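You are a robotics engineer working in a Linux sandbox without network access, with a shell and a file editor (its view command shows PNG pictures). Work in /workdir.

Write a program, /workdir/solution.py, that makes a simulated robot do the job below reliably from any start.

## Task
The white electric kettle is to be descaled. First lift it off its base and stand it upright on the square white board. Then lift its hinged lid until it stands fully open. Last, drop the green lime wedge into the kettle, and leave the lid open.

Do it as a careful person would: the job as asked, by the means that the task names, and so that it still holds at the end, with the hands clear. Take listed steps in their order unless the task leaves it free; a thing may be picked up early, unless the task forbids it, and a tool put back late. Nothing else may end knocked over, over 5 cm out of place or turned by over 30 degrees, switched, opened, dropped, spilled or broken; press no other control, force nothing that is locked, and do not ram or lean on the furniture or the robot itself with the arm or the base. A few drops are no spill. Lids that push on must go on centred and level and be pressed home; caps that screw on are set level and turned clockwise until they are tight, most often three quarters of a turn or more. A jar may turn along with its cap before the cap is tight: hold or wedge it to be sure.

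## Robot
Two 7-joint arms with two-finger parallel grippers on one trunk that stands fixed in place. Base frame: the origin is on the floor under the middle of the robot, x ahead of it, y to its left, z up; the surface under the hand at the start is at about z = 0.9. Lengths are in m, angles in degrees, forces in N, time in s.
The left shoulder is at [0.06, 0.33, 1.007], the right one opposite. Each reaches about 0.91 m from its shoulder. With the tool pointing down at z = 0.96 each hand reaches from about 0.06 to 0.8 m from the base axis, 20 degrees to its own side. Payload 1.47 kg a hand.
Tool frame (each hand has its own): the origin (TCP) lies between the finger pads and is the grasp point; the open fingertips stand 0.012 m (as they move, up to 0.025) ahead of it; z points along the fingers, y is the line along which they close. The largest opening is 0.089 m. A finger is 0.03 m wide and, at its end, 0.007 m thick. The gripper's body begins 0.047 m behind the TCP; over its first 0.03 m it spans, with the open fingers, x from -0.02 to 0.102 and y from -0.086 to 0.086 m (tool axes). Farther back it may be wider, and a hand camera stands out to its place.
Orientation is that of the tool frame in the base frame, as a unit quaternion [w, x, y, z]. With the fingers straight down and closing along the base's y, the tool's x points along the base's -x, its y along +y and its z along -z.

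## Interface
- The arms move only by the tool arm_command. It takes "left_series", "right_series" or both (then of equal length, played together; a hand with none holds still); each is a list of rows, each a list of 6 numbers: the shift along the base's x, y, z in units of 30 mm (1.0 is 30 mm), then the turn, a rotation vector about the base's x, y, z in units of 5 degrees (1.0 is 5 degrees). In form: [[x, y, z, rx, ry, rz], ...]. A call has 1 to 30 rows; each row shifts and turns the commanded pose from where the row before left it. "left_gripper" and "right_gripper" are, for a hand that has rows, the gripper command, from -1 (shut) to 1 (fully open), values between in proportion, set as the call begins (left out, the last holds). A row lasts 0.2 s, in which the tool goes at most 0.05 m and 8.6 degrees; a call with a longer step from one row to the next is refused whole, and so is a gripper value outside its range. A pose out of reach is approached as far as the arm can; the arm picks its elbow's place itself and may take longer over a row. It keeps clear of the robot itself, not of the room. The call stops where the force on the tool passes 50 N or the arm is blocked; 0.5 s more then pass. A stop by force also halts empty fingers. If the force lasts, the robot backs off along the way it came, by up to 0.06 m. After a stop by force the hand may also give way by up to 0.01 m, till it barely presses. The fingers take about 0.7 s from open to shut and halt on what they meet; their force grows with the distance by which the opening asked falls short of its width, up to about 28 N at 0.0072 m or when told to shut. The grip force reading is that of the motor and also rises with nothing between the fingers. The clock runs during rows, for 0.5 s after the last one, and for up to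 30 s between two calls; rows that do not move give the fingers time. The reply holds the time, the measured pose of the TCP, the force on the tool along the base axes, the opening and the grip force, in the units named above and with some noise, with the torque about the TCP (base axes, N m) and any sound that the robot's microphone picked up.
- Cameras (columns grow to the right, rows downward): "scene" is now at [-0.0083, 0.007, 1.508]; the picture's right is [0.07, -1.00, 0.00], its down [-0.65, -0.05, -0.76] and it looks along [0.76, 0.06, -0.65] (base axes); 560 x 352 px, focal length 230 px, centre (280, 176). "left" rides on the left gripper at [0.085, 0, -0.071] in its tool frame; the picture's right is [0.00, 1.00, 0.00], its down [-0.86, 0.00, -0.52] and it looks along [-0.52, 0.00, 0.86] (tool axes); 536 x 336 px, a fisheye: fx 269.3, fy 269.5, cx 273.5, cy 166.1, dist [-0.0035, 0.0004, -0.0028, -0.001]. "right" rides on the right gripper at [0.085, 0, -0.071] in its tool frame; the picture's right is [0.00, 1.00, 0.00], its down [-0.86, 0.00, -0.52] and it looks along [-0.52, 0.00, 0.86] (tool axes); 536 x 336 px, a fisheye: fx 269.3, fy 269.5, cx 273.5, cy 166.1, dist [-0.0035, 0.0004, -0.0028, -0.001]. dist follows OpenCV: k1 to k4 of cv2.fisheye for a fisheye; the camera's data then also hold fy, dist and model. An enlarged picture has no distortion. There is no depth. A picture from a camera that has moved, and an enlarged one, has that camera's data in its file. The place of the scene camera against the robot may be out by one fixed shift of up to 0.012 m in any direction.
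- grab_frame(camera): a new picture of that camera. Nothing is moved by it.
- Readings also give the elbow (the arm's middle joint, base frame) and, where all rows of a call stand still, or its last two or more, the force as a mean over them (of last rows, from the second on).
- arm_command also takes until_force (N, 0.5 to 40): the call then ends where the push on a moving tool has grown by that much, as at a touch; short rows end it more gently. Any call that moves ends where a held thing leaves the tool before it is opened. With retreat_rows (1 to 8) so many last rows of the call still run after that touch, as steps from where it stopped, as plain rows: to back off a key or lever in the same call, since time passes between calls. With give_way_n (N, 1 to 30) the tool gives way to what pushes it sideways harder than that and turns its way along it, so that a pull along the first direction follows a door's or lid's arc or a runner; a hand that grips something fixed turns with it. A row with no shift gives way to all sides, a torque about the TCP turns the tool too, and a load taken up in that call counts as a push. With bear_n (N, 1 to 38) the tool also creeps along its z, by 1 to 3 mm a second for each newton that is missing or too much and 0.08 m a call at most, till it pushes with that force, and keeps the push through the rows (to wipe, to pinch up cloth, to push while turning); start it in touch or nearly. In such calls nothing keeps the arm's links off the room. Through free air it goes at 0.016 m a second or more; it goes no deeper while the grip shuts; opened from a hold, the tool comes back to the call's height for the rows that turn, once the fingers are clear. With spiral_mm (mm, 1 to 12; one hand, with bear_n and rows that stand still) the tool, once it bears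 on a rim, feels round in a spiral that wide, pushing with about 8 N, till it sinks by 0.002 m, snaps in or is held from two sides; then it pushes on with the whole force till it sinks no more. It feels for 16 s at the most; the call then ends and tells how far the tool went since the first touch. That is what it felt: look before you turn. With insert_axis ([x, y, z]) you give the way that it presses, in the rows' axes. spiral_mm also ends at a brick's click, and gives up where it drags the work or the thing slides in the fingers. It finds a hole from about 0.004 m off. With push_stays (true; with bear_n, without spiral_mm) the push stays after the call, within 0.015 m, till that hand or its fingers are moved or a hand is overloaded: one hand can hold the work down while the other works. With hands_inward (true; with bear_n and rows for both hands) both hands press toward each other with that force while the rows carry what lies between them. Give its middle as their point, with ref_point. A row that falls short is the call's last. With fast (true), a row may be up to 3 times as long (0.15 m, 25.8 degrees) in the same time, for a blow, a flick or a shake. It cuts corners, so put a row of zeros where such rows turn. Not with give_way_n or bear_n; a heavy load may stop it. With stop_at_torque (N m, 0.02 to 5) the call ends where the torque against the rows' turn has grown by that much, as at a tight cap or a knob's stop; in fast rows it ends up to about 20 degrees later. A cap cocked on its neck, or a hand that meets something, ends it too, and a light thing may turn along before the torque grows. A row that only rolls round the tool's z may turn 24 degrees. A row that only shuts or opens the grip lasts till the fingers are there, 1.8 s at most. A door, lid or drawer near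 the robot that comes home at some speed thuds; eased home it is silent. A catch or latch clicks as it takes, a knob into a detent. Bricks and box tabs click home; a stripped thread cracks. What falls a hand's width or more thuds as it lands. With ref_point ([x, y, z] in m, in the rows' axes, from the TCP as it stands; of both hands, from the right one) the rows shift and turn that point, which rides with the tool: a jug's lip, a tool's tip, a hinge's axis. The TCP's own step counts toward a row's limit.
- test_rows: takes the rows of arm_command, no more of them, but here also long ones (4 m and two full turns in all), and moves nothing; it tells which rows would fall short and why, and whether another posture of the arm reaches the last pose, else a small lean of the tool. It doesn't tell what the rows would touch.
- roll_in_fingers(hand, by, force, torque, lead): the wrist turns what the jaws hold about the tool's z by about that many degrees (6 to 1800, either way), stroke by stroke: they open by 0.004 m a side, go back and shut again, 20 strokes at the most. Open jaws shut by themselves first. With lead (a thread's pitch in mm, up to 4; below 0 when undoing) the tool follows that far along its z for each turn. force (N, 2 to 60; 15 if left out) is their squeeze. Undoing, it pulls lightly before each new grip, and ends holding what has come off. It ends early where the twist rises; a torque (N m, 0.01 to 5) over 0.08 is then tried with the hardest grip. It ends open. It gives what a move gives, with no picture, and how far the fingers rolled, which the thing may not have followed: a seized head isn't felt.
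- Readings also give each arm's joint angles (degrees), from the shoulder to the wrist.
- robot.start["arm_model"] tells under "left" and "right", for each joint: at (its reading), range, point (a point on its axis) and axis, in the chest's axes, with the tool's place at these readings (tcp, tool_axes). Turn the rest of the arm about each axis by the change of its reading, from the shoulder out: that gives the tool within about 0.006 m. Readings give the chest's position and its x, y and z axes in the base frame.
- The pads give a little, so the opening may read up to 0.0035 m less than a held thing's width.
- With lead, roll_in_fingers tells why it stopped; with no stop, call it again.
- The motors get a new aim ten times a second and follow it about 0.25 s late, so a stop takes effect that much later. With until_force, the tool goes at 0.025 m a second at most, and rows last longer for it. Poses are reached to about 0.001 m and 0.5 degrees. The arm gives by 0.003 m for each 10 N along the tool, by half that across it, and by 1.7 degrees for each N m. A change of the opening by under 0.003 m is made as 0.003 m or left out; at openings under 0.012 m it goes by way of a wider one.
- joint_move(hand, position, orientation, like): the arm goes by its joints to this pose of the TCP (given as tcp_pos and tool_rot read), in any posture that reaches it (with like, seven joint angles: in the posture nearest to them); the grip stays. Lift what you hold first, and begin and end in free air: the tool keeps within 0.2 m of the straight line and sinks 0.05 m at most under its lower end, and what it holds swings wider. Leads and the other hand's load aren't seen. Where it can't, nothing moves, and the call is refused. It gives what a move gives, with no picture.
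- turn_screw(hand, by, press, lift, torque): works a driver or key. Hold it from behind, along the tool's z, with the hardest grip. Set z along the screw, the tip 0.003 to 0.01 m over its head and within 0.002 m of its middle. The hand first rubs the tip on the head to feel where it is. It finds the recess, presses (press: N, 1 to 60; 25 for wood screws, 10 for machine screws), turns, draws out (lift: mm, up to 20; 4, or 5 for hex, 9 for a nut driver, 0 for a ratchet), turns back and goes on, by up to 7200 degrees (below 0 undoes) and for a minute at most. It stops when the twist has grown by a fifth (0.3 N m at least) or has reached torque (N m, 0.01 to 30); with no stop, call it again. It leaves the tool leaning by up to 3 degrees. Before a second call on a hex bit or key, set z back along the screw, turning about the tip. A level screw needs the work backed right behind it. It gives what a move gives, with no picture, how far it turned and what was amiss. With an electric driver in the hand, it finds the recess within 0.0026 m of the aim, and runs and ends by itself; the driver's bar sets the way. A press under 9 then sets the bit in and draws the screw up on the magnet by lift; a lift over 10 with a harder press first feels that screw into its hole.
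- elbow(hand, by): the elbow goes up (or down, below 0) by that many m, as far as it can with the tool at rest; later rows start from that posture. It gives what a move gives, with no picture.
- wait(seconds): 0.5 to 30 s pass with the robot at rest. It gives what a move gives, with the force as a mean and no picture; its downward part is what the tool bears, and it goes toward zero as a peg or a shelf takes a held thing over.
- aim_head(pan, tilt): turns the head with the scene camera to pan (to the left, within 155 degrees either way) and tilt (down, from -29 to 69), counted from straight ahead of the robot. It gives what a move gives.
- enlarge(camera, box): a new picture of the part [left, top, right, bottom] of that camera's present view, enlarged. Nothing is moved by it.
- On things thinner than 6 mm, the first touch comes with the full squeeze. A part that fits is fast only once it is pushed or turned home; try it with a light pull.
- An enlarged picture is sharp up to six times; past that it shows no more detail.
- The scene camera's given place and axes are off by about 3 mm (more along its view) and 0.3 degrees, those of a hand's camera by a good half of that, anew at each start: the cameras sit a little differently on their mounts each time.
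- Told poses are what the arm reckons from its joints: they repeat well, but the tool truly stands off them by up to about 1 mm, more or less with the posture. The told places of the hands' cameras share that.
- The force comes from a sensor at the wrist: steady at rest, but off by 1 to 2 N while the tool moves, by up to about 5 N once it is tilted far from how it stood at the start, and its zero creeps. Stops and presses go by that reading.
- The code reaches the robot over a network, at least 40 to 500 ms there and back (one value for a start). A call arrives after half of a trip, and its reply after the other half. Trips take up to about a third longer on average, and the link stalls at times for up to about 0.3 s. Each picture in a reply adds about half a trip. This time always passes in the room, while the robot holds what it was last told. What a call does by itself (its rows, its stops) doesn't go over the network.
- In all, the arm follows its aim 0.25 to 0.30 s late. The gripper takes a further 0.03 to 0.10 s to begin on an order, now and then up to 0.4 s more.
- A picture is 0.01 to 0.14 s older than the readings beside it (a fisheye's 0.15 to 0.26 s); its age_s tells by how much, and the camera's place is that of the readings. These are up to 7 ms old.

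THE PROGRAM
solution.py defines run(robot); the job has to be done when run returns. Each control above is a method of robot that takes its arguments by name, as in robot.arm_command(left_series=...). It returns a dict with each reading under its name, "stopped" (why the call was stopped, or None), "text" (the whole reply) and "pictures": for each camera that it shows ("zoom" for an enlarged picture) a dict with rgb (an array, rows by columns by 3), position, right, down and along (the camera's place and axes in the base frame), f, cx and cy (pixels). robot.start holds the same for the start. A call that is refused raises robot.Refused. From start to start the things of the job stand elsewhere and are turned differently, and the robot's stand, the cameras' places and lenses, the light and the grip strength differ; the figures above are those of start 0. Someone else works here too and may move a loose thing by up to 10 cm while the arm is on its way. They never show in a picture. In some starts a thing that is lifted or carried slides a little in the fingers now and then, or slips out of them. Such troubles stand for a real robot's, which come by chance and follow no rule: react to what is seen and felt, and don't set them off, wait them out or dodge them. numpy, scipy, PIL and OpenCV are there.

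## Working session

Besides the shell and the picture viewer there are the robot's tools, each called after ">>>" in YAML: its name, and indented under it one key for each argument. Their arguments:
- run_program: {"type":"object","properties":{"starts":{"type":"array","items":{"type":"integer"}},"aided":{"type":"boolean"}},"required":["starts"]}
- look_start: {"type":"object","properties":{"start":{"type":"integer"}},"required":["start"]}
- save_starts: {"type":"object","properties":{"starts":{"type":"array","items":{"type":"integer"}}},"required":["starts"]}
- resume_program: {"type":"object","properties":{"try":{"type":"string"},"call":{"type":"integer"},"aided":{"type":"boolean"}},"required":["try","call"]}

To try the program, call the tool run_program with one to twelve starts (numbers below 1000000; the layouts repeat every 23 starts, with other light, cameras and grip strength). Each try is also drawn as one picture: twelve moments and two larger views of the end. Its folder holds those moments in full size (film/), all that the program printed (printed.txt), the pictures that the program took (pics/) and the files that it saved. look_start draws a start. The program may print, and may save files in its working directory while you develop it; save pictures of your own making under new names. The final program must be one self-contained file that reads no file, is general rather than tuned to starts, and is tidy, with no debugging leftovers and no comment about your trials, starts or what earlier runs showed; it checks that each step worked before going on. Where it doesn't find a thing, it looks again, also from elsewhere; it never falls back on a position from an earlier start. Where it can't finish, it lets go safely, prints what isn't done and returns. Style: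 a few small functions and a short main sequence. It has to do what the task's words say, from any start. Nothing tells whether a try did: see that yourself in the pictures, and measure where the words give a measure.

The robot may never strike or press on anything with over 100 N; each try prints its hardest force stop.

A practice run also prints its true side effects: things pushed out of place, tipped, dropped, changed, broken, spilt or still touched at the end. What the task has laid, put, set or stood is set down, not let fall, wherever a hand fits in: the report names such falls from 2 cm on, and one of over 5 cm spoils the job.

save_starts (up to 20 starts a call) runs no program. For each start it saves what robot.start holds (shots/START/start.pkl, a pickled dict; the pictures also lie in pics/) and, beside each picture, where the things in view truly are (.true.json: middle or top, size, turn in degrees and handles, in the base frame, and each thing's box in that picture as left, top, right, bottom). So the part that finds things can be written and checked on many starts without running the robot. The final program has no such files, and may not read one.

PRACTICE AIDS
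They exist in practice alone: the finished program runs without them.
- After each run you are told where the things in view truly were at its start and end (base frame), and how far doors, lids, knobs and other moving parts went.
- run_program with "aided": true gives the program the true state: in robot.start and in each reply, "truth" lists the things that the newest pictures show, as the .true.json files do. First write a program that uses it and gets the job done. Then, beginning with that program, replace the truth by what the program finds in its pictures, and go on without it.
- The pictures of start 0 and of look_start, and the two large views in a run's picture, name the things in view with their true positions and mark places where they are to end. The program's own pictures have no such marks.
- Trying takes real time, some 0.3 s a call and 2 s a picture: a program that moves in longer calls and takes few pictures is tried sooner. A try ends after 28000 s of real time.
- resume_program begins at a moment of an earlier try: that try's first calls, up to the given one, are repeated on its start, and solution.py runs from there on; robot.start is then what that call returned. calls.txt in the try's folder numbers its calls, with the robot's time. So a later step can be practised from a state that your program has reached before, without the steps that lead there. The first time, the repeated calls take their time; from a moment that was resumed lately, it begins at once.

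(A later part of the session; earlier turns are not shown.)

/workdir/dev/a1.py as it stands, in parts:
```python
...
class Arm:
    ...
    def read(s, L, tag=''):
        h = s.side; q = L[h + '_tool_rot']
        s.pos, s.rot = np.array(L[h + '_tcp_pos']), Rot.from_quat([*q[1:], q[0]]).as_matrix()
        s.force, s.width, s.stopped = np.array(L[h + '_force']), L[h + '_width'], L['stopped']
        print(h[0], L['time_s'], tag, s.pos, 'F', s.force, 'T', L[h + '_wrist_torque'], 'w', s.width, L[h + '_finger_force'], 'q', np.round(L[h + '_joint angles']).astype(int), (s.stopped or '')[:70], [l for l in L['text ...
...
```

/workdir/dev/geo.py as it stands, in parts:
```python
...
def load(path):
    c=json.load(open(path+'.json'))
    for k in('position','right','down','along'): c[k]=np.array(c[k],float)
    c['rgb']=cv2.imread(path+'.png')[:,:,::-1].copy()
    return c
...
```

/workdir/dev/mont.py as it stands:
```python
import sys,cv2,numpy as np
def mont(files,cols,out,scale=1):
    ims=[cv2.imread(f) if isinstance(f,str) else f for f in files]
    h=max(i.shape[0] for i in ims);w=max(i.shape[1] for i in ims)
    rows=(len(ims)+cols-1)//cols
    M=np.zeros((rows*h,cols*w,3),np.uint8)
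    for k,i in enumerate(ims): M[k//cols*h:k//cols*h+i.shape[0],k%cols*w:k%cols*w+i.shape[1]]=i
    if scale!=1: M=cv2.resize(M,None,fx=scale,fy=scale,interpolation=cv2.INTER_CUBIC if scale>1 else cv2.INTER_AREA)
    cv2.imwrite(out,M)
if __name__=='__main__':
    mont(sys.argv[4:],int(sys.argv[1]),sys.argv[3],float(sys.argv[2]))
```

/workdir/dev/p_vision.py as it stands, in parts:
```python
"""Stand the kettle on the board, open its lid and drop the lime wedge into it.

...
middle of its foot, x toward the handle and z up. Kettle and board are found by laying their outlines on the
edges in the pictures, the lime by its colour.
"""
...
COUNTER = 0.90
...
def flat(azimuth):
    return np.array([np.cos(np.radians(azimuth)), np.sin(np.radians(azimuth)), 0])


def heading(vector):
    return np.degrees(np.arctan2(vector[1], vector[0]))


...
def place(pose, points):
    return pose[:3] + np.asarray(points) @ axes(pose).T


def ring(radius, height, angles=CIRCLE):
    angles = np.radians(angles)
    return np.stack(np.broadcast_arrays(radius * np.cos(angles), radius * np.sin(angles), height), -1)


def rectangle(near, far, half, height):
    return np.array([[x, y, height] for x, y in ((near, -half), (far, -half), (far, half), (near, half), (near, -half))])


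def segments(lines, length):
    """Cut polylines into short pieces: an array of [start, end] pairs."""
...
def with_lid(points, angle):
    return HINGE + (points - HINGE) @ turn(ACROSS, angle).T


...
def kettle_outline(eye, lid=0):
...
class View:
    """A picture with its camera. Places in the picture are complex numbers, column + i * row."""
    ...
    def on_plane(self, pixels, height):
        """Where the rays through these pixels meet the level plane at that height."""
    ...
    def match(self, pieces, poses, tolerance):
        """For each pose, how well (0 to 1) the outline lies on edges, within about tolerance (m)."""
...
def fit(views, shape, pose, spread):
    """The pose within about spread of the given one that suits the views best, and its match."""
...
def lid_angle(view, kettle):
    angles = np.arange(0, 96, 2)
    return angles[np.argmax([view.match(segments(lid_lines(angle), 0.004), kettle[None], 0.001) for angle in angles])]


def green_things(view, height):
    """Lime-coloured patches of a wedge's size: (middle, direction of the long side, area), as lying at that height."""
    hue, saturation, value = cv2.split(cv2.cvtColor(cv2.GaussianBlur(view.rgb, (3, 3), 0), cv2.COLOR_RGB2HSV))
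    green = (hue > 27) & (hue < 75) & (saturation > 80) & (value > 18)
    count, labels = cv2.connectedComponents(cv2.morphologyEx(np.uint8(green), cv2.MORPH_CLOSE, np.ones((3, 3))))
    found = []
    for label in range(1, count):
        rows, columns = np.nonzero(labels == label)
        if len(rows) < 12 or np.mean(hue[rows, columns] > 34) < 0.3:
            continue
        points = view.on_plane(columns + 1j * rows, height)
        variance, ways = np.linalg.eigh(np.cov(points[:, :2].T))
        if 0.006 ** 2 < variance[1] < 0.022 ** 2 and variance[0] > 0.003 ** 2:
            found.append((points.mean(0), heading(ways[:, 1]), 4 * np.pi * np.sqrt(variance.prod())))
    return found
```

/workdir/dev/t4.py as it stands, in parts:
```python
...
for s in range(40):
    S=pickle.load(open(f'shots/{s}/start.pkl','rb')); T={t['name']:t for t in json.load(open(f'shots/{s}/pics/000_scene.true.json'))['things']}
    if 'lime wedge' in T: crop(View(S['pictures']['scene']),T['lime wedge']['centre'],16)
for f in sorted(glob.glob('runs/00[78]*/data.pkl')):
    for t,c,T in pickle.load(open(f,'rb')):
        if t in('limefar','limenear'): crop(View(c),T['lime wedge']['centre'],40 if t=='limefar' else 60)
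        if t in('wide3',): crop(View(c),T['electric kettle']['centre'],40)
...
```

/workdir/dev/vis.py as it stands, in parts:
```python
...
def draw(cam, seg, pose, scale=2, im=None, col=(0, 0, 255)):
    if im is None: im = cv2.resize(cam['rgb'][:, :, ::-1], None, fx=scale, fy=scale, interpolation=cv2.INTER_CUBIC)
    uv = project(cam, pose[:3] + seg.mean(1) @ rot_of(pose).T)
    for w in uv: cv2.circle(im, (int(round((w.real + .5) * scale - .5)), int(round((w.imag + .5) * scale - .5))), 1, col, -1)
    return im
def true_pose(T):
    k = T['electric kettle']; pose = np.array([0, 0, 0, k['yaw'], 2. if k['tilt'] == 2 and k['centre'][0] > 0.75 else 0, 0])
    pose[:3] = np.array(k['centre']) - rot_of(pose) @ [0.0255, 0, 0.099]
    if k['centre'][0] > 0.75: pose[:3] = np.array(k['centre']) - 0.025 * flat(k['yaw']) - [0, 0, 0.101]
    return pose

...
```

View /workdir/dev/m1.png

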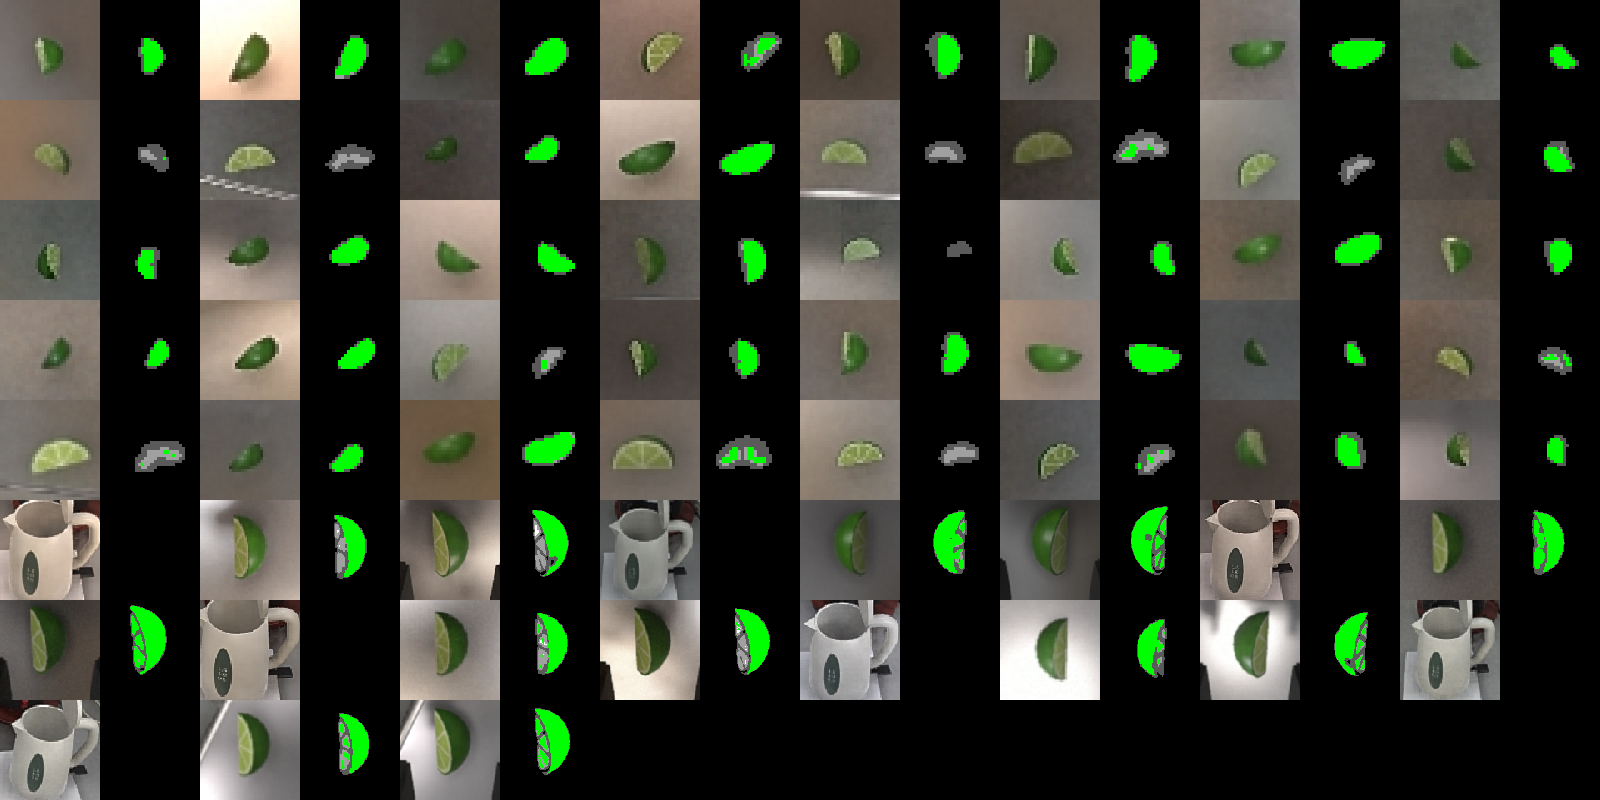

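```bash
cd /workdir; python3 - <<'E'
s=open('dev/p_vision.py').read()
i=s.index("def green_things")
s=s[:i]+'''def green_patches(view):
    """The pixels of each patch that is clearly greener than the picture as a whole, with how green it gets."""
    logs = np.log(cv2.GaussianBlur(view.rgb.astype(np.float32), (3, 3), 0) + 8)
    green = logs[..., 1] - (logs[..., 0] + logs[..., 2]) / 2
    green -= np.median(green)
    count, labels = cv2.connectedComponents(cv2.morphologyEx(np.uint8(green > 0.1), cv2.MORPH_OPEN, np.ones((2, 2)), anchor=(0, 0)))
    for label in range(1, count):
        rows, columns = np.nonzero(labels == label)
        if len(rows) >= 12 and green[rows, columns].max() > 0.16:
            yield columns + 1j * rows, green[rows, columns].max()


def wedges(view):
    """Middle and direction of the long side of each green patch of the wedge's size, the greenest first."""
    found = []
    for pixels, strength in sorted(green_patches(view), key=lambda patch: -patch[1]):
        points = view.on_plane(pixels, COUNTER + 0.009)
        variance, ways = np.linalg.eigh(np.cov(points[:, :2].T))
        middle = points.mean(0)
        if 0.007 ** 2 < variance[1] < 0.022 ** 2 and variance[0] > 0.003 ** 2 and 0.32 < middle[0] < 0.92:
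            found.append((middle, heading(ways[:, 1])))
    return found
'''
s=s.replace("cv2.morphologyEx(np.uint8(green > 0.1), cv2.MORPH_OPEN, np.ones((2, 2)), anchor=(0, 0))","cv2.medianBlur(np.uint8(green > 0.1), 3)")
open('dev/p_vision.py','w').write(s)
E
cat > dev/t5.py <<'E'
import pickle,sys,glob,json; sys.path.insert(0,'dev')
from p_vision import *
def rep(v,T):
    l=T['lime wedge']; return [(np.round((p-l['centre'])[:2]*1e3).astype(int).tolist(), int((y-l['yaw']+90)%180-90)) for p,y in wedges(v)]
for s in range(40):
    S=pickle.load(open(f'shots/{s}/start.pkl','rb')); T={t['name']:t for t in json.load(open(f'shots/{s}/pics/000_scene.true.json'))['things']}
    if 'lime wedge' in T: print(s,rep(View(S['pictures']['scene']),T))
for f in sorted(glob.glob('runs/00[78]*/data.pkl')):
    print(f[5:15],[(t,rep(View(c),T)) for t,c,T in pickle.load(open(f,'rb')) if t in('limefar','limenear','wide','wide3')])
E
python3 dev/t5.py
cat > dev/t6.py <<'E'
import pickle,sys,glob,time; sys.path.insert(0,'dev')
from p_vision import *
from vis import true_pose
np.set_printoptions(precision=1,suppress=True,linewidth=200)
M=np.array([1e3,1e3,1e3,1,1,1]); rng=np.random.default_rng(1)
res={}
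for f in sorted(glob.glob('runs/00[78]*/data.pkl')):
    D=pickle.load(open(f,'rb')); d={}
    for t,c,T in D: d[t]=(View(c),T)
    for tags,spread in [(('kzoom',),[.015,.015,.005,10,2,2]),(('kfar',),[.012,.012,.005,6,2,2]),(('knear',),[.008,.008,.004,5,2,2]),(('kfar','knear'),[.008,.008,.004,5,2,2]),(('kclose',),[.004,.004,.002,2,1,1]),(('kset','ksetL'),[.012,.012,.003,8,1,1]),(('ktop',),[.006,.006,.001,4,.3,.3]),(('ktop','kset'),[.006,.006,.002,4,.3,.3])]:
        tp=true_pose(d[tags[0]][1]); out=[]
        if tp[0]>.75: tp[:3]+=[0.0008,0.0015,0.0005]
        for k in range(4):
            t0=time.time();p,s=fit([d[t][0] for t in tags],kettle_outline,tp+rng.standard_normal(6)*spread*0.8,spread)
            key=[0.1056,0,0.143] if tags[0]!='ktop' else [-0.029,0,0.21]
            res.setdefault(tags,[]).append(np.r_[(place(p,key)-place(tp,key))*1e3,(p-tp)[3:],s*100])
for k,v in res.items():
    v=np.array(v); print(k,'mean',v.mean(0),'sd',v.std(0),'max',np.abs(v).max(0),'min s',v[:,6].min().round())
print(time.time()-t0)
E
python3 dev/t6.py
```

```text
0 [([-1, 6], 1)]
1 [([-5, 0], 11)]
2 [([-4, 8], 32)]
3 [([6, -4], 19)]
4 [([1, 11], 0)]
5 [([-2, 13], 6)]
6 [([0, -3], -13)]
7 [([-7, -10], -3)]
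8 [([-3, 0], -10)]
9 [([-4, 1], -15)]
10 [([7, 18], 24)]
11 [([-4, 3], -13)]
12 [([3, 9], -10)]
13 [([10, 13], -8)]
14 [([-17, -5], 7)]
15 [([-5, -5], 1)]
16 [([-13, 4], 3)]
17 [([8, 6], 34)]
18 [([-8, -5], -3)]
19 [([-4, 3], 0)]
20 [([12, -5], 18)]
21 [([-7, -11], 2)]
22 [([9, -4], -8)]
23 [([1, -4], 0)]
24 [([0, -7], 15)]
25 [([1, -3], 27)]
26 [([-7, 3], 18)]
27 [([-5, 9], -2)]
28 [([2, 2], 5)]
29 [([-4, 1], -13)]
30 [([0, -2], -2)]
31 [([-11, -4], -9)]
32 [([-2, -7], -15)]
33 [([-11, 8], 30)]
34 [([11, 7], -28)]
35 [([2, 9], -6)]
36 [([-1, -7], -14)]
37 [([-5, -1], 15)]
38 [([7, 6], 3)]
39 [([7, -6], 5)]
007_start1 [('wide', [([-4, 1], 13)]), ('wide3', [([-4, 1], 11)]), ('limefar', [([3, 2], 0)]), ('limenear', [([5, 1], 2)])]
008_start2 [('wide', [([-6, 7], 35)]), ('wide3', [([-6, 7], 30)]), ('limefar', [([-6, 2], -1)]), ('limenear', [([-7, 3], -2)])]
008_start3 [('wide', [([7, -4], 20)]), ('wide3', [([7, -4], 22)]), ('limefar', [([-7, -3], 0)]), ('limenear', [([-8, -1], 1)])]
008_start4 [('wide', [([0, 10], 0)]), ('wide3', [([0, 10], 0)]), ('limefar', [([3, 4], 0)]), ('limenear', [([5, 4], 1)])]
008_start6 [('wide', [([-1, -2], -7)]), ('wide3', [([-1, -2], -11)]), ('limefar', [([1, 2], -2)]), ('limenear', [([1, 4], -2)])]
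008_start7 [('wide', [([-4, -8], 0)]), ('wide3', [([-5, -8], 2)])]
008_start9 [('wide', [([-6, -1], -14)]), ('wide3', [([-6, -1], -17)]), ('limefar', [([-2, 5], 1)]), ('limenear', [([-3, 6], 2)])]
('kzoom',) mean [ 0.5 -0.9  4.7 -0.2 -0.3 -0.5 52.2] sd [3.9 4.9 2.8 0.6 0.2 0.5 3. ] max [ 9.  10.2 10.8  1.3  0.8  1.3 61.6] min s 47.0
('kfar',) mean [ 0.6  1.2  1.2  0.2 -0.1 -0.8 49. ] sd [1.6 1.  3.  0.3 0.3 0.4 2.7] max [ 3.8  2.9  7.2  0.8  0.6  1.2 54.3] min s 45.0
('knear',) mean [ 0.   1.2  0.9 -0.7 -0.2 -0.2 47.7] sd [1.3 1.5 2.3 0.5 0.3 0.5 2.6] max [ 2.7  3.2  4.6  1.8  0.7  1.  52.8] min s 44.0
('kfar', 'knear') mean [ 0.1  1.3  1.1 -0.5 -0.3 -0.5 42.2] sd [1.4 1.2 2.6 0.9 0.4 0.6 4.1] max [ 3.   3.5  6.3  2.7  1.2  1.3 48.2] min s 36.0
('kclose',) mean [ 0.3  0.5  0.5  0.2 -0.1 -0.9 39.2] sd [1.4 1.4 2.2 0.2 0.2 0.3 3.1] max [ 2.4  2.9  3.8  0.6  0.5  1.3 43. ] min s 29.0
('kset', 'ksetL') mean [-0.1 -0.5 -1.3 -0.2  0.4  0.2 46.5] sd [0.6 2.2 2.5 0.5 0.3 0.3 4.3] max [ 1.3  3.8  4.8  1.2  1.4  1.  54. ] min s 39.0
('ktop',) mean [-0.1 -1.3 -1.3 -0.2  0.3  0.4 51.6] sd [2.  0.9 1.6 0.4 0.1 0.2 3. ] max [ 3.2  3.1  2.9  0.8  0.4  0.8 57.5] min s 47.0
('ktop', 'kset') mean [-0.2 -1.4 -1.4 -0.   0.2  0.2 45.5] sd [1.9 0.9 1.2 0.4 0.1 0.2 3.5] max [ 3.   3.3  2.8  0.8  0.4  0.5 50.8] min s 40.0
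0.3279385566711426
```

```bash
cd /workdir; python3 - <<'E'
s=open('dev/p_vision.py').read()
s=s.replace('''        points = view.on_plane(pixels, COUNTER + 0.009)
        variance, ways = np.linalg.eigh(np.cov(points[:, :2].T))
        middle = points.mean(0)
        if 0.007 ** 2 < variance[1] < 0.022 ** 2 and variance[0] > 0.003 ** 2 and 0.32 < middle[0] < 0.92:
            found.append((middle, heading(ways[:, 1])))
''','''        points = view.on_plane(pixels, COUNTER + 0.006)[:, :2]
        ways = np.linalg.eigh(np.cov(points.T))[1]
        low, high = np.percentile(points @ ways, [1, 99], axis=0)
        (width, length), middle = high - low, ways @ (low + high) / 2
        if 0.01 < width < 0.055 and 0.025 < length < 0.08 and 0.32 < middle[0] < 0.92:
            found.append((np.r_[middle, COUNTER], heading(ways[:, 1])))
''')
open('dev/p_vision.py','w').write(s)
E
python3 dev/t5.py | tr '\n' ' '; echo
cat >> dev/vis.py <<'E'
def full_pose(T):
    k, l = T['electric kettle'], T['kettle lid']
    c, pv, ax = np.array(k['centre']), np.array(l['pivot']), np.array(l['axis'])
    A = [[0.0235, 0, 0.101], [0, 0.1, 0], 0.15 * np.array([1., 0, 0])]; B = [pv - c, 0.1 * ax, 0.15 * flat(k['yaw'])]; w = [1, 1, 0.001]
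    if l['now'] < 1: A.append([-0.0535, 0, 0.111]); B.append(np.array(l['handles'][0]) - c); w.append(1)
    R = Rot.align_vectors(B, A, w)[0]
    return np.r_[c - R.apply([0.0255, 0, 0.099]), R.as_euler('ZYX', degrees=True)]
E
cat > dev/t7.py <<'E'
import pickle,sys,glob,time; sys.path.insert(0,'dev')
from p_vision import *
from vis import full_pose
np.set_printoptions(precision=1,suppress=True,linewidth=200)
M=np.array([1e3,1e3,1e3,1,1,1]); rng=np.random.default_rng(1)
for f in sorted(glob.glob('runs/00[78]*/data.pkl')):
    D=pickle.load(open(f,'rb')); print(f)
    for t,c,T in D:
        if t=='knear': print('   base',full_pose(T)*M)
        if t in('held','board2'):
            tp=full_pose(T); v=View(c); sp=np.array([.008,.008,.008,4,4,3])
            p,s=fit([v],kettle_outline,tp+rng.standard_normal(6)*sp*0.7,sp); print('  ',t,tp*M,(p-tp)*M,round(s,2))
        if t in('board0','board1','board2','ksetL','ktop'):
            b=T['pineapple board']; tp=np.array([*b['centre'][:2],0.912,b['yaw'],0,0]); sp=np.array([.015,.015,0,4,0,0])
            p,s=fit([View(c)],board_outline,tp+rng.standard_normal(6)*sp*0.7,sp); print('     B',t,((p-tp)*M)[[0,1,3]],round(s,2),end='')
        if t in('lidzoom','lidL','lidR','mouth'):
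            tp=full_pose(T); v=View(c); sp=np.array([.012,.012,.006,3,.5,.5]) if t=='lidzoom' else np.array([.004,.004,.002,3,.5,.5])
            p,s=fit([v],lambda e:kettle_outline(e,85),tp,sp); print('     ',t,lid_angle(v,p),round(s,2),end='')
    print()
E
python3 dev/t7.py
```

```text
0 [([2, 8], 1)] 1 [([-1, 2], 11)] 2 [([1, 11], 32)] 3 [([8, -1], 19)] 4 [([4, 12], 0)] 5 [([3, 15], 6)] 6 [([1, 0], -13)] 7 [([-2, -8], -3)] 8 [([-2, 0], -10)] 9 [([0, 2], -15)] 10 [([12, 19], 24)] 11 [([-3, 5], -13)] 12 [([6, 8], -10)] 13 [([14, 12], -8)] 14 [([-14, -4], 7)] 15 [([-3, -3], 1)] 16 [([-10, 6], 3)] 17 [([13, 7], 34)] 18 [([-6, -1], -3)] 19 [([-1, 3], 0)] 20 [([15, -2], 18)] 21 [([-3, -9], 2)] 22 [([12, -2], -8)] 23 [([4, -2], 0)] 24 [([4, -5], 15)] 25 [([5, -1], 27)] 26 [([-5, 6], 18)] 27 [([-2, 10], -2)] 28 [([6, 4], 5)] 29 [([-2, 3], -13)] 30 [([4, -1], -2)] 31 [([-9, -4], -9)] 32 [([1, -6], -15)] 33 [([-8, 9], 30)] 34 [([14, 10], -28)] 35 [([4, 8], -6)] 36 [([2, -7], -14)] 37 [([-3, 0], 15)] 38 [([10, 8], 3)] 39 [([10, -5], 5)] 007_start1 [('wide', [([0, 2], 13)]), ('wide3', [([-1, 2], 11)]), ('limefar', [([2, 1], 0)]), ('limenear', [([1, 0], 2)])] 008_start2 [('wide', [([-1, 11], 35)]), ('wide3', [([-2, 10], 30)]), ('limefar', [([-5, 0], -1)]), ('limenear', [([-4, 0], -2)])] 008_start3 [('wide', [([8, -2], 20)]), ('wide3', [([8, -3], 22)]), ('limefar', [([-5, -2], 0)]), ('limenear', [([-4, -1], 1)])] 008_start4 [('wide', [([4, 11], 0)]), ('wide3', [([4, 12], 0)]), ('limefar', [([3, 2], 0)]), ('limenear', [([3, 1], 1)])] 008_start6 [('wide', [([1, 0], -7)]), ('wide3', [([1, 1], -11)]), ('limefar', [([0, 1], -2)]), ('limenear', [([0, 1], -2)])] 008_start7 [('wide', [([0, -6], 0)]), ('wide3', [([0, -6], 2)])] 008_start9 [('wide', [([-3, -1], -14)]), ('wide3', [([-3, 0],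 -17)]), ('limefar', [([-1, 4], 1)]), ('limenear', [([0, 3], 2)])] 
runs/007_start1/data.pkl
     B board0 [-3.   3.3 -0. ] 0.81   base [ 815.5 -292.3  918.7 -117.4    1.5   -1. ]
   held [ 815.1 -298.   955.5 -118.1    1.1   -1.1] [4.  2.5 2.2 1.4 2.7 2. ] 0.14
   held [ 469.1 -284.1  959.5 -118.1    1.    -1.1] [-2.4  0.9  0.3  0.2  0.5 -0.2] 0.18
     B board1 [-3.2  3.7 -0. ] 0.81   board2 [431.  -30.2 936.2 -86.7   0.3  -1.4] [ 0.7  0.8 -1.5 -0.4 -0.4  0.5] 0.39
     B board2 [-3.2  3.4 -0. ] 0.55     B ksetL [-3.2  4.  -0.4] 0.56     B ktop [-2.1  0.1  0.7] 0.37      lidR 84 0.48      lidL 0 0.41      lidzoom 78 0.58      mouth 86 0.44
runs/008_start2/data.pkl
     B board0 [0.  0.5 0.1] 0.76   base [ 815.5 -292.3  918.7 -117.4    1.5   -1. ]
   held [ 813.6 -300.3  953.1 -118.2    0.2   -1. ] [ 3.5  0.2 -1.7  2.6  1.2  1.5] 0.14
   held [ 459.  -287.6  951.2 -117.2   -2.4   -3.1] [ 6.8  1.4 -5.8 -1.3  0.8  0.9] 0.18
     B board1 [-0.   0.5  0. ] 0.77   board2 [425.5 -42.7 927.8 -84.7  -3.3  -2.7] [ 1.2  1.7  2.6 -0.2 -0.  -0. ] 0.58
     B board2 [-0.7  2.  -0.7] 0.52     B ksetL [-1.   1.8 -0.7] 0.51     B ktop [-2.4  2.2  1.1] 0.4      lidR 84 0.45      lidL 86 0.48      lidzoom 78 0.56      mouth 94 0.42
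runs/008_start3/data.pkl
     B board0 [-2.1 -4.1  0.5] 0.68   base [ 865.5 -292.3  918.7 -117.4    1.5   -1. ]
   held [ 865.6 -295.7  959.9 -118.6    1.8   -1.4] [ 0.1 -2.5 -1.3 -0.7 -0.5 -0.1] 0.19
   held [ 519.  -283.5  955.3 -118.     0.7   -1.1] [18.7  3.8 -5.7 -3.1  2.1  2.5] 0.15
     B board1 [-1.9 -3.8  0.4] 0.68   board2 [475.2 -33.1 932.5 -86.6   0.5  -4.2] [ 2.6 -3.4  1.9  0.5 -0.5  0.2] 0.54
     B board2 [ 4.6 -3.1  0.9] 0.5     B ksetL [-2.8 -3.5  0. ] 0.46     B ktop [ 2.1 -0.5  0.5] 0.33      lidR 84 0.37      lidL 86 0.45      lidzoom 84 0.53      mouth 0 0.31
runs/008_start4/data.pkl
     B board0 [-1.3  2.5  0.2] 0.81   base [ 815.5 -292.3  918.7 -117.4    1.5   -1. ]
   held [ 815.3 -298.2  957.5 -118.5    1.    -1.1] [ 6.   2.6 -6.6 -2.2  1.3  0.8] 0.19
   held [ 466.9 -286.9  954.9 -118.3   -0.3   -1.3] [ 1.1  1.1 -6.2 -0.5  0.3 -0.1] 0.18
     B board1 [-1.6  3.1  0.1] 0.81   board2 [429.4 -35.  933.  -86.2  -0.2  -1.7] [ 1.2  0.8  1.6  0.3 -0.5  0.2] 0.54
     B board2 [-1.9  4.3 -0.1] 0.56     B ksetL [-1.5  4.8 -0.3] 0.55     B ktop [-1.7  1.2 -0.1] 0.34      lidR 84 0.43      lidL 86 0.46      lidzoom 78 0.61      mouth 0 0.42
runs/008_start6/data.pkl
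     B board0 [-1.8 -2.5  0. ] 0.79   base [ 815.5 -292.3  918.7 -117.4    1.5   -1. ]
   held [ 814.9 -299.   955.5 -118.3    1.    -1.3] [ 2.  -1.4 -6.   0.4  0.7  0.6] 0.17
   held [ 441.  -282.3  951.5 -118.6    0.5   -4.3] [-4.3 -3.1 -6.   0.  -0.5 -0.7] 0.19
     B board1 [-1.7 -2.4 -0. ] 0.79   board2 [402.9 -34.2 930.4 -87.2   0.4  -3.9] [-2.6 -3.6  0.5 -0.2 -0.8 -0.2] 0.53
     B board2 [-1.5 -1.3 -0.1] 0.55     B ksetL [-1.4 -1.2 -0.2] 0.52     B ktop [-2.5 -1.7 -0.1] 0.32      lidR 84 0.44      lidL 84 0.44      lidzoom 78 0.52      mouth 0 0.39
runs/008_start7/data.pkl
     B board0 [-0.9  3.1 -0.4] 0.79   base [ 815.5 -292.3  918.7 -117.4    1.5   -1. ]
   held [ 800.5 -307.2  945.4 -115.2   -4.8   -3.1] [-2.1 -3.5 -3.7  4.9  0.  -0.5] 0.19
   held [ 452.3 -295.   943.2 -115.    -5.7   -4. ] [-1.7 -4.2 -4.3 -0.2 -0.6  0.2] 0.2
     B board1 [-1.1  3.  -0. ] 0.81   board2 [420.5 -49.8 922.1 -83.3  -6.   -3.9] [ 1.2 -2.4 -2.5 -0.7 -0.4 -0. ] 0.49
     B board2 [-1.3  3.2 -0.5] 0.59     B ksetL [-0.5  3.7 -0.2] 0.55     B ktop [-3.4 -0.7  0.9] 0.32      lidR 84 0.46      lidL 84 0.42      lidzoom 78 0.52
runs/008_start9/data.pkl
     B board0 [-0.2 -2.5  0.3] 0.81   base [ 815.5 -292.3  918.7 -117.4    1.5   -1. ]
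   held [ 817.8 -297.1  957.7 -118.7    1.4   -0.4] [ 6.4 -0.9 -2.9 -1.2  0.9  0.7] 0.2
   held [ 445.2 -284.6  957.1 -118.6    0.2   -0.8] [ 6.8 -1.5 -5.9 -1.2 -0.2  0.4] 0.18
     B board1 [-0.1 -2.5  0.1] 0.83   board2 [ 406.6 -116.1  935.1  -86.     0.3   -0.4] [ 2.  -2.6  0.2  0.  -0.2  0.4] 0.58
     B board2 [-0.4 -1.   0.2] 0.57     B ksetL [-0.4 -1.   0.2] 0.57     B ktop [ 0.9 -1.   0.9] 0.3      lidR 84 0.43      lidL 86 0.53      lidzoom 84 0.48      mouth 0 0.45
```

```bash
cd /workdir; cat > dev/t8.py <<'E'
import pickle,sys,glob,time; sys.path.insert(0,'dev')
import p_vision
from p_vision import *
from vis import full_pose, draw
from mont import mont
np.set_printoptions(precision=1,suppress=True,linewidth=200)
A=np.array([0,10,20,30,40,50,60,66,72,76,79,82,85,88,91,94]); print(A)
ims=[]
def lines(a): return [with_lid(l,a) for l in (ring(0.05,0.201),ring(0.05,0.1945),rectangle(-0.0345,-0.023,0.015,0.2125))]
for f in sorted(glob.glob('runs/00[78]*/data.pkl'))[:4]:
    D=pickle.load(open(f,'rb')); print(f)
    for t,c,T in D:
        if t in('lidzoom','lidL','lidR','ksetL'):
            tp=full_pose(T); v=View(c); sp=np.array([.012,.012,.006,3,.5,.5]) if t=='lidzoom' else np.array([.004,.004,.002,3,.5,.5])
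            p,s=fit([v],lambda e:kettle_outline(e,85),tp,sp)
            print('%8s'%t,np.array([100*v.match(segments(lines(a),0.004),p[None],0.001)[0] for a in A]).astype(int))
            if t=='lidzoom': ims.append(draw(c,segments(lines(85),0.004),p,3)[100:700,700:1300])
mont(ims,4,'dev/m1.png',0.7)
E
python3 dev/t8.py
```

```text
[ 0 10 20 30 40 50 60 66 72 76 79 82 85 88 91 94]
runs/007_start1/data.pkl
   ksetL [13  2  0  0  0  0  0  0  0  0  0  0  0  0  0  0]
    lidR [ 8  1  5  7 11 17 25 26 28 31 37 43 51 44 36 26]
    lidL [11  0  0  0  0  0  0  0  0  0  0  0  0  0  0  0]
 lidzoom [20 -2 -3 -2 -3 -1  4  9 13 15 18 18 11 10  8  7]
runs/008_start2/data.pkl
   ksetL [39 20 13 17  1  0 -5 -1  0  1  4  6  7  7  4  3]
    lidR [ 9  2  6  8 10 15 22 23 25 29 34 39 44 40 36 26]
    lidL [31  6  5 18  2  4 11 16 17 18 20 25 29 29 23 17]
 lidzoom [21  1  0  1  3  0  3  9 11 15 19 17 12 12  8  9]
runs/008_start3/data.pkl
   ksetL [40 19 10 15  7  1  1  1  0  2  5  9 12 13 12 11]
    lidR [ 7  2  2  6  8 12 20 21 25 30 33 37 43 40 34 25]
    lidL [31  6  8 17  1  6 14 16 15 15 17 21 25 25 21 16]
 lidzoom [18 -1  0 -7 -2 -2  4  9  7  9  9 14 15  5  2 -2]
runs/008_start4/data.pkl
   ksetL [42 19 10 15  3 -1 -5 -5 -2  0  4  7  9  9  8  6]
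    lidR [ 7  2  6  4 10 17 20 22 24 29 33 39 45 40 35 27]
    lidL [29  5  5 15  1  3  9 12 11 12 14 21 26 27 22 15]
 lidzoom [19  0  0 -3 -3 -1  4 10 11 19 23 21 13 10  8  5]
```

View /workdir/dev/m1.png

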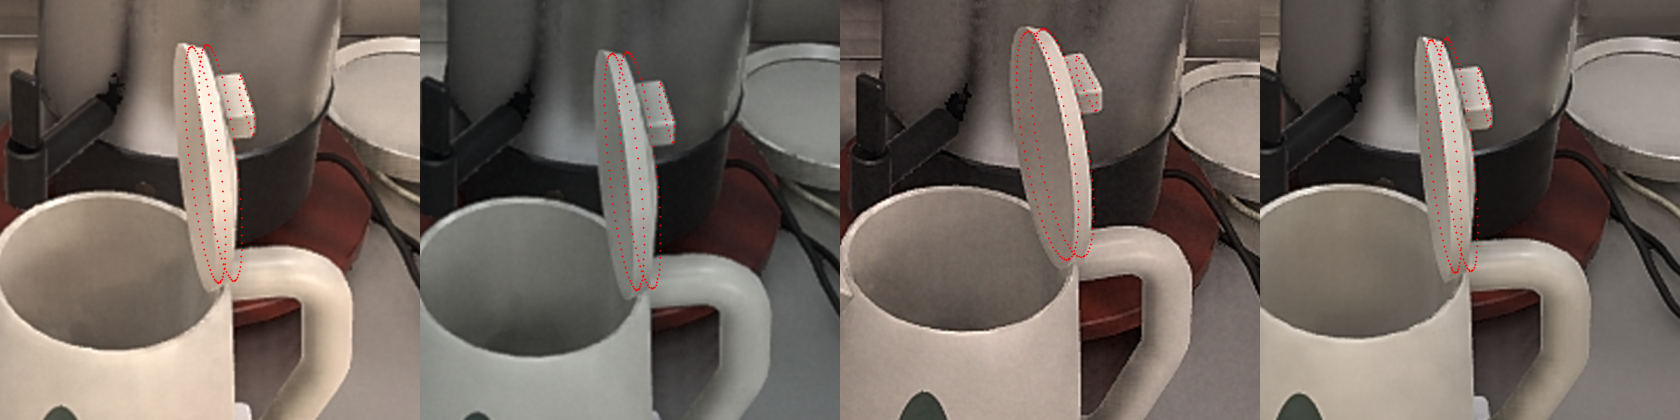

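```bash
cd /workdir; cat > dev/t9.py <<'E'
import pickle,sys,glob,time; sys.path.insert(0,'dev')
import p_vision
from p_vision import *
from vis import full_pose, draw
np.set_printoptions(precision=1,suppress=True,linewidth=200)
W=[]
for f in sorted(glob.glob('runs/008*/data.pkl')):
    for t,c,T in pickle.load(open(f,'rb')):
        if t in('lidzoom','lidL','lidR','mouth') and not (t=='mouth' and f[-10] in '23'):
            tp=full_pose(T); tp[4:]=0; v=View(c); sp=np.array([.012,.012,.006,3,.3,.3]) if t=='lidzoom' else np.array([.003,.003,.002,2,.3,.3])
            W.append((t,v,fit([v],lambda e:kettle_outline(e,85),tp,sp)[0]))
H=np.arange(0.186,0.206,0.0015); Rs=np.arange(0.046,0.056,0.001)
for name,ang in(('lid',85),('mouth',0)):
  for tags in (('lidzoom',),('lidL',),('lidR',),('mouth',)):
    S=np.array([[np.mean([v.match(segments([with_lid(ring(r,h),ang)],0.004),p[None],0.0005)[0] for t,v,p in W if t in tags]) for h in H] for r in Rs])
    o=np.dstack(np.unravel_index(np.argsort(-S.ravel()),S.shape))[0][:5]
    print(name,tags,[(round(float(Rs[i]),3),round(float(H[j]),4),round(float(S[i,j]),2)) for i,j in o])
E
python3 dev/t9.py
```

```text
lid ('lidzoom',) [(0.052, 0.1905, 0.61), (0.053, 0.1905, 0.59), (0.051, 0.1905, 0.58), (0.05, 0.1905, 0.52), (0.054, 0.1905, 0.51)]
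lid ('lidL',) [(0.053, 0.192, 0.55), (0.053, 0.1905, 0.55), (0.053, 0.1935, 0.53), (0.054, 0.192, 0.53), (0.052, 0.1905, 0.52)]
lid ('lidR',) [(0.05, 0.1995, 0.66), (0.05, 0.201, 0.63), (0.053, 0.195, 0.58), (0.05, 0.198, 0.57), (0.053, 0.1935, 0.57)]
lid ('mouth',) [(0.053, 0.1905, 0.25), (0.053, 0.192, 0.21), (0.053, 0.189, 0.2), (0.052, 0.1905, 0.18), (0.052, 0.189, 0.17)]
mouth ('lidzoom',) [(0.05, 0.192, 0.67), (0.05, 0.1905, 0.64), (0.052, 0.1935, 0.64), (0.051, 0.1935, 0.6), (0.049, 0.1905, 0.6)]
mouth ('lidL',) [(0.049, 0.192, 0.63), (0.05, 0.192, 0.62), (0.051, 0.1935, 0.61), (0.05, 0.1935, 0.61), (0.048, 0.192, 0.61)]
mouth ('lidR',) [(0.052, 0.1935, 0.43), (0.053, 0.1935, 0.41), (0.051, 0.192, 0.38), (0.05, 0.192, 0.37), (0.051, 0.1935, 0.35)]
mouth ('mouth',) [(0.05, 0.1935, 0.56), (0.05, 0.192, 0.5), (0.049, 0.1935, 0.49), (0.049, 0.192, 0.49), (0.053, 0.1935, 0.48)]
```

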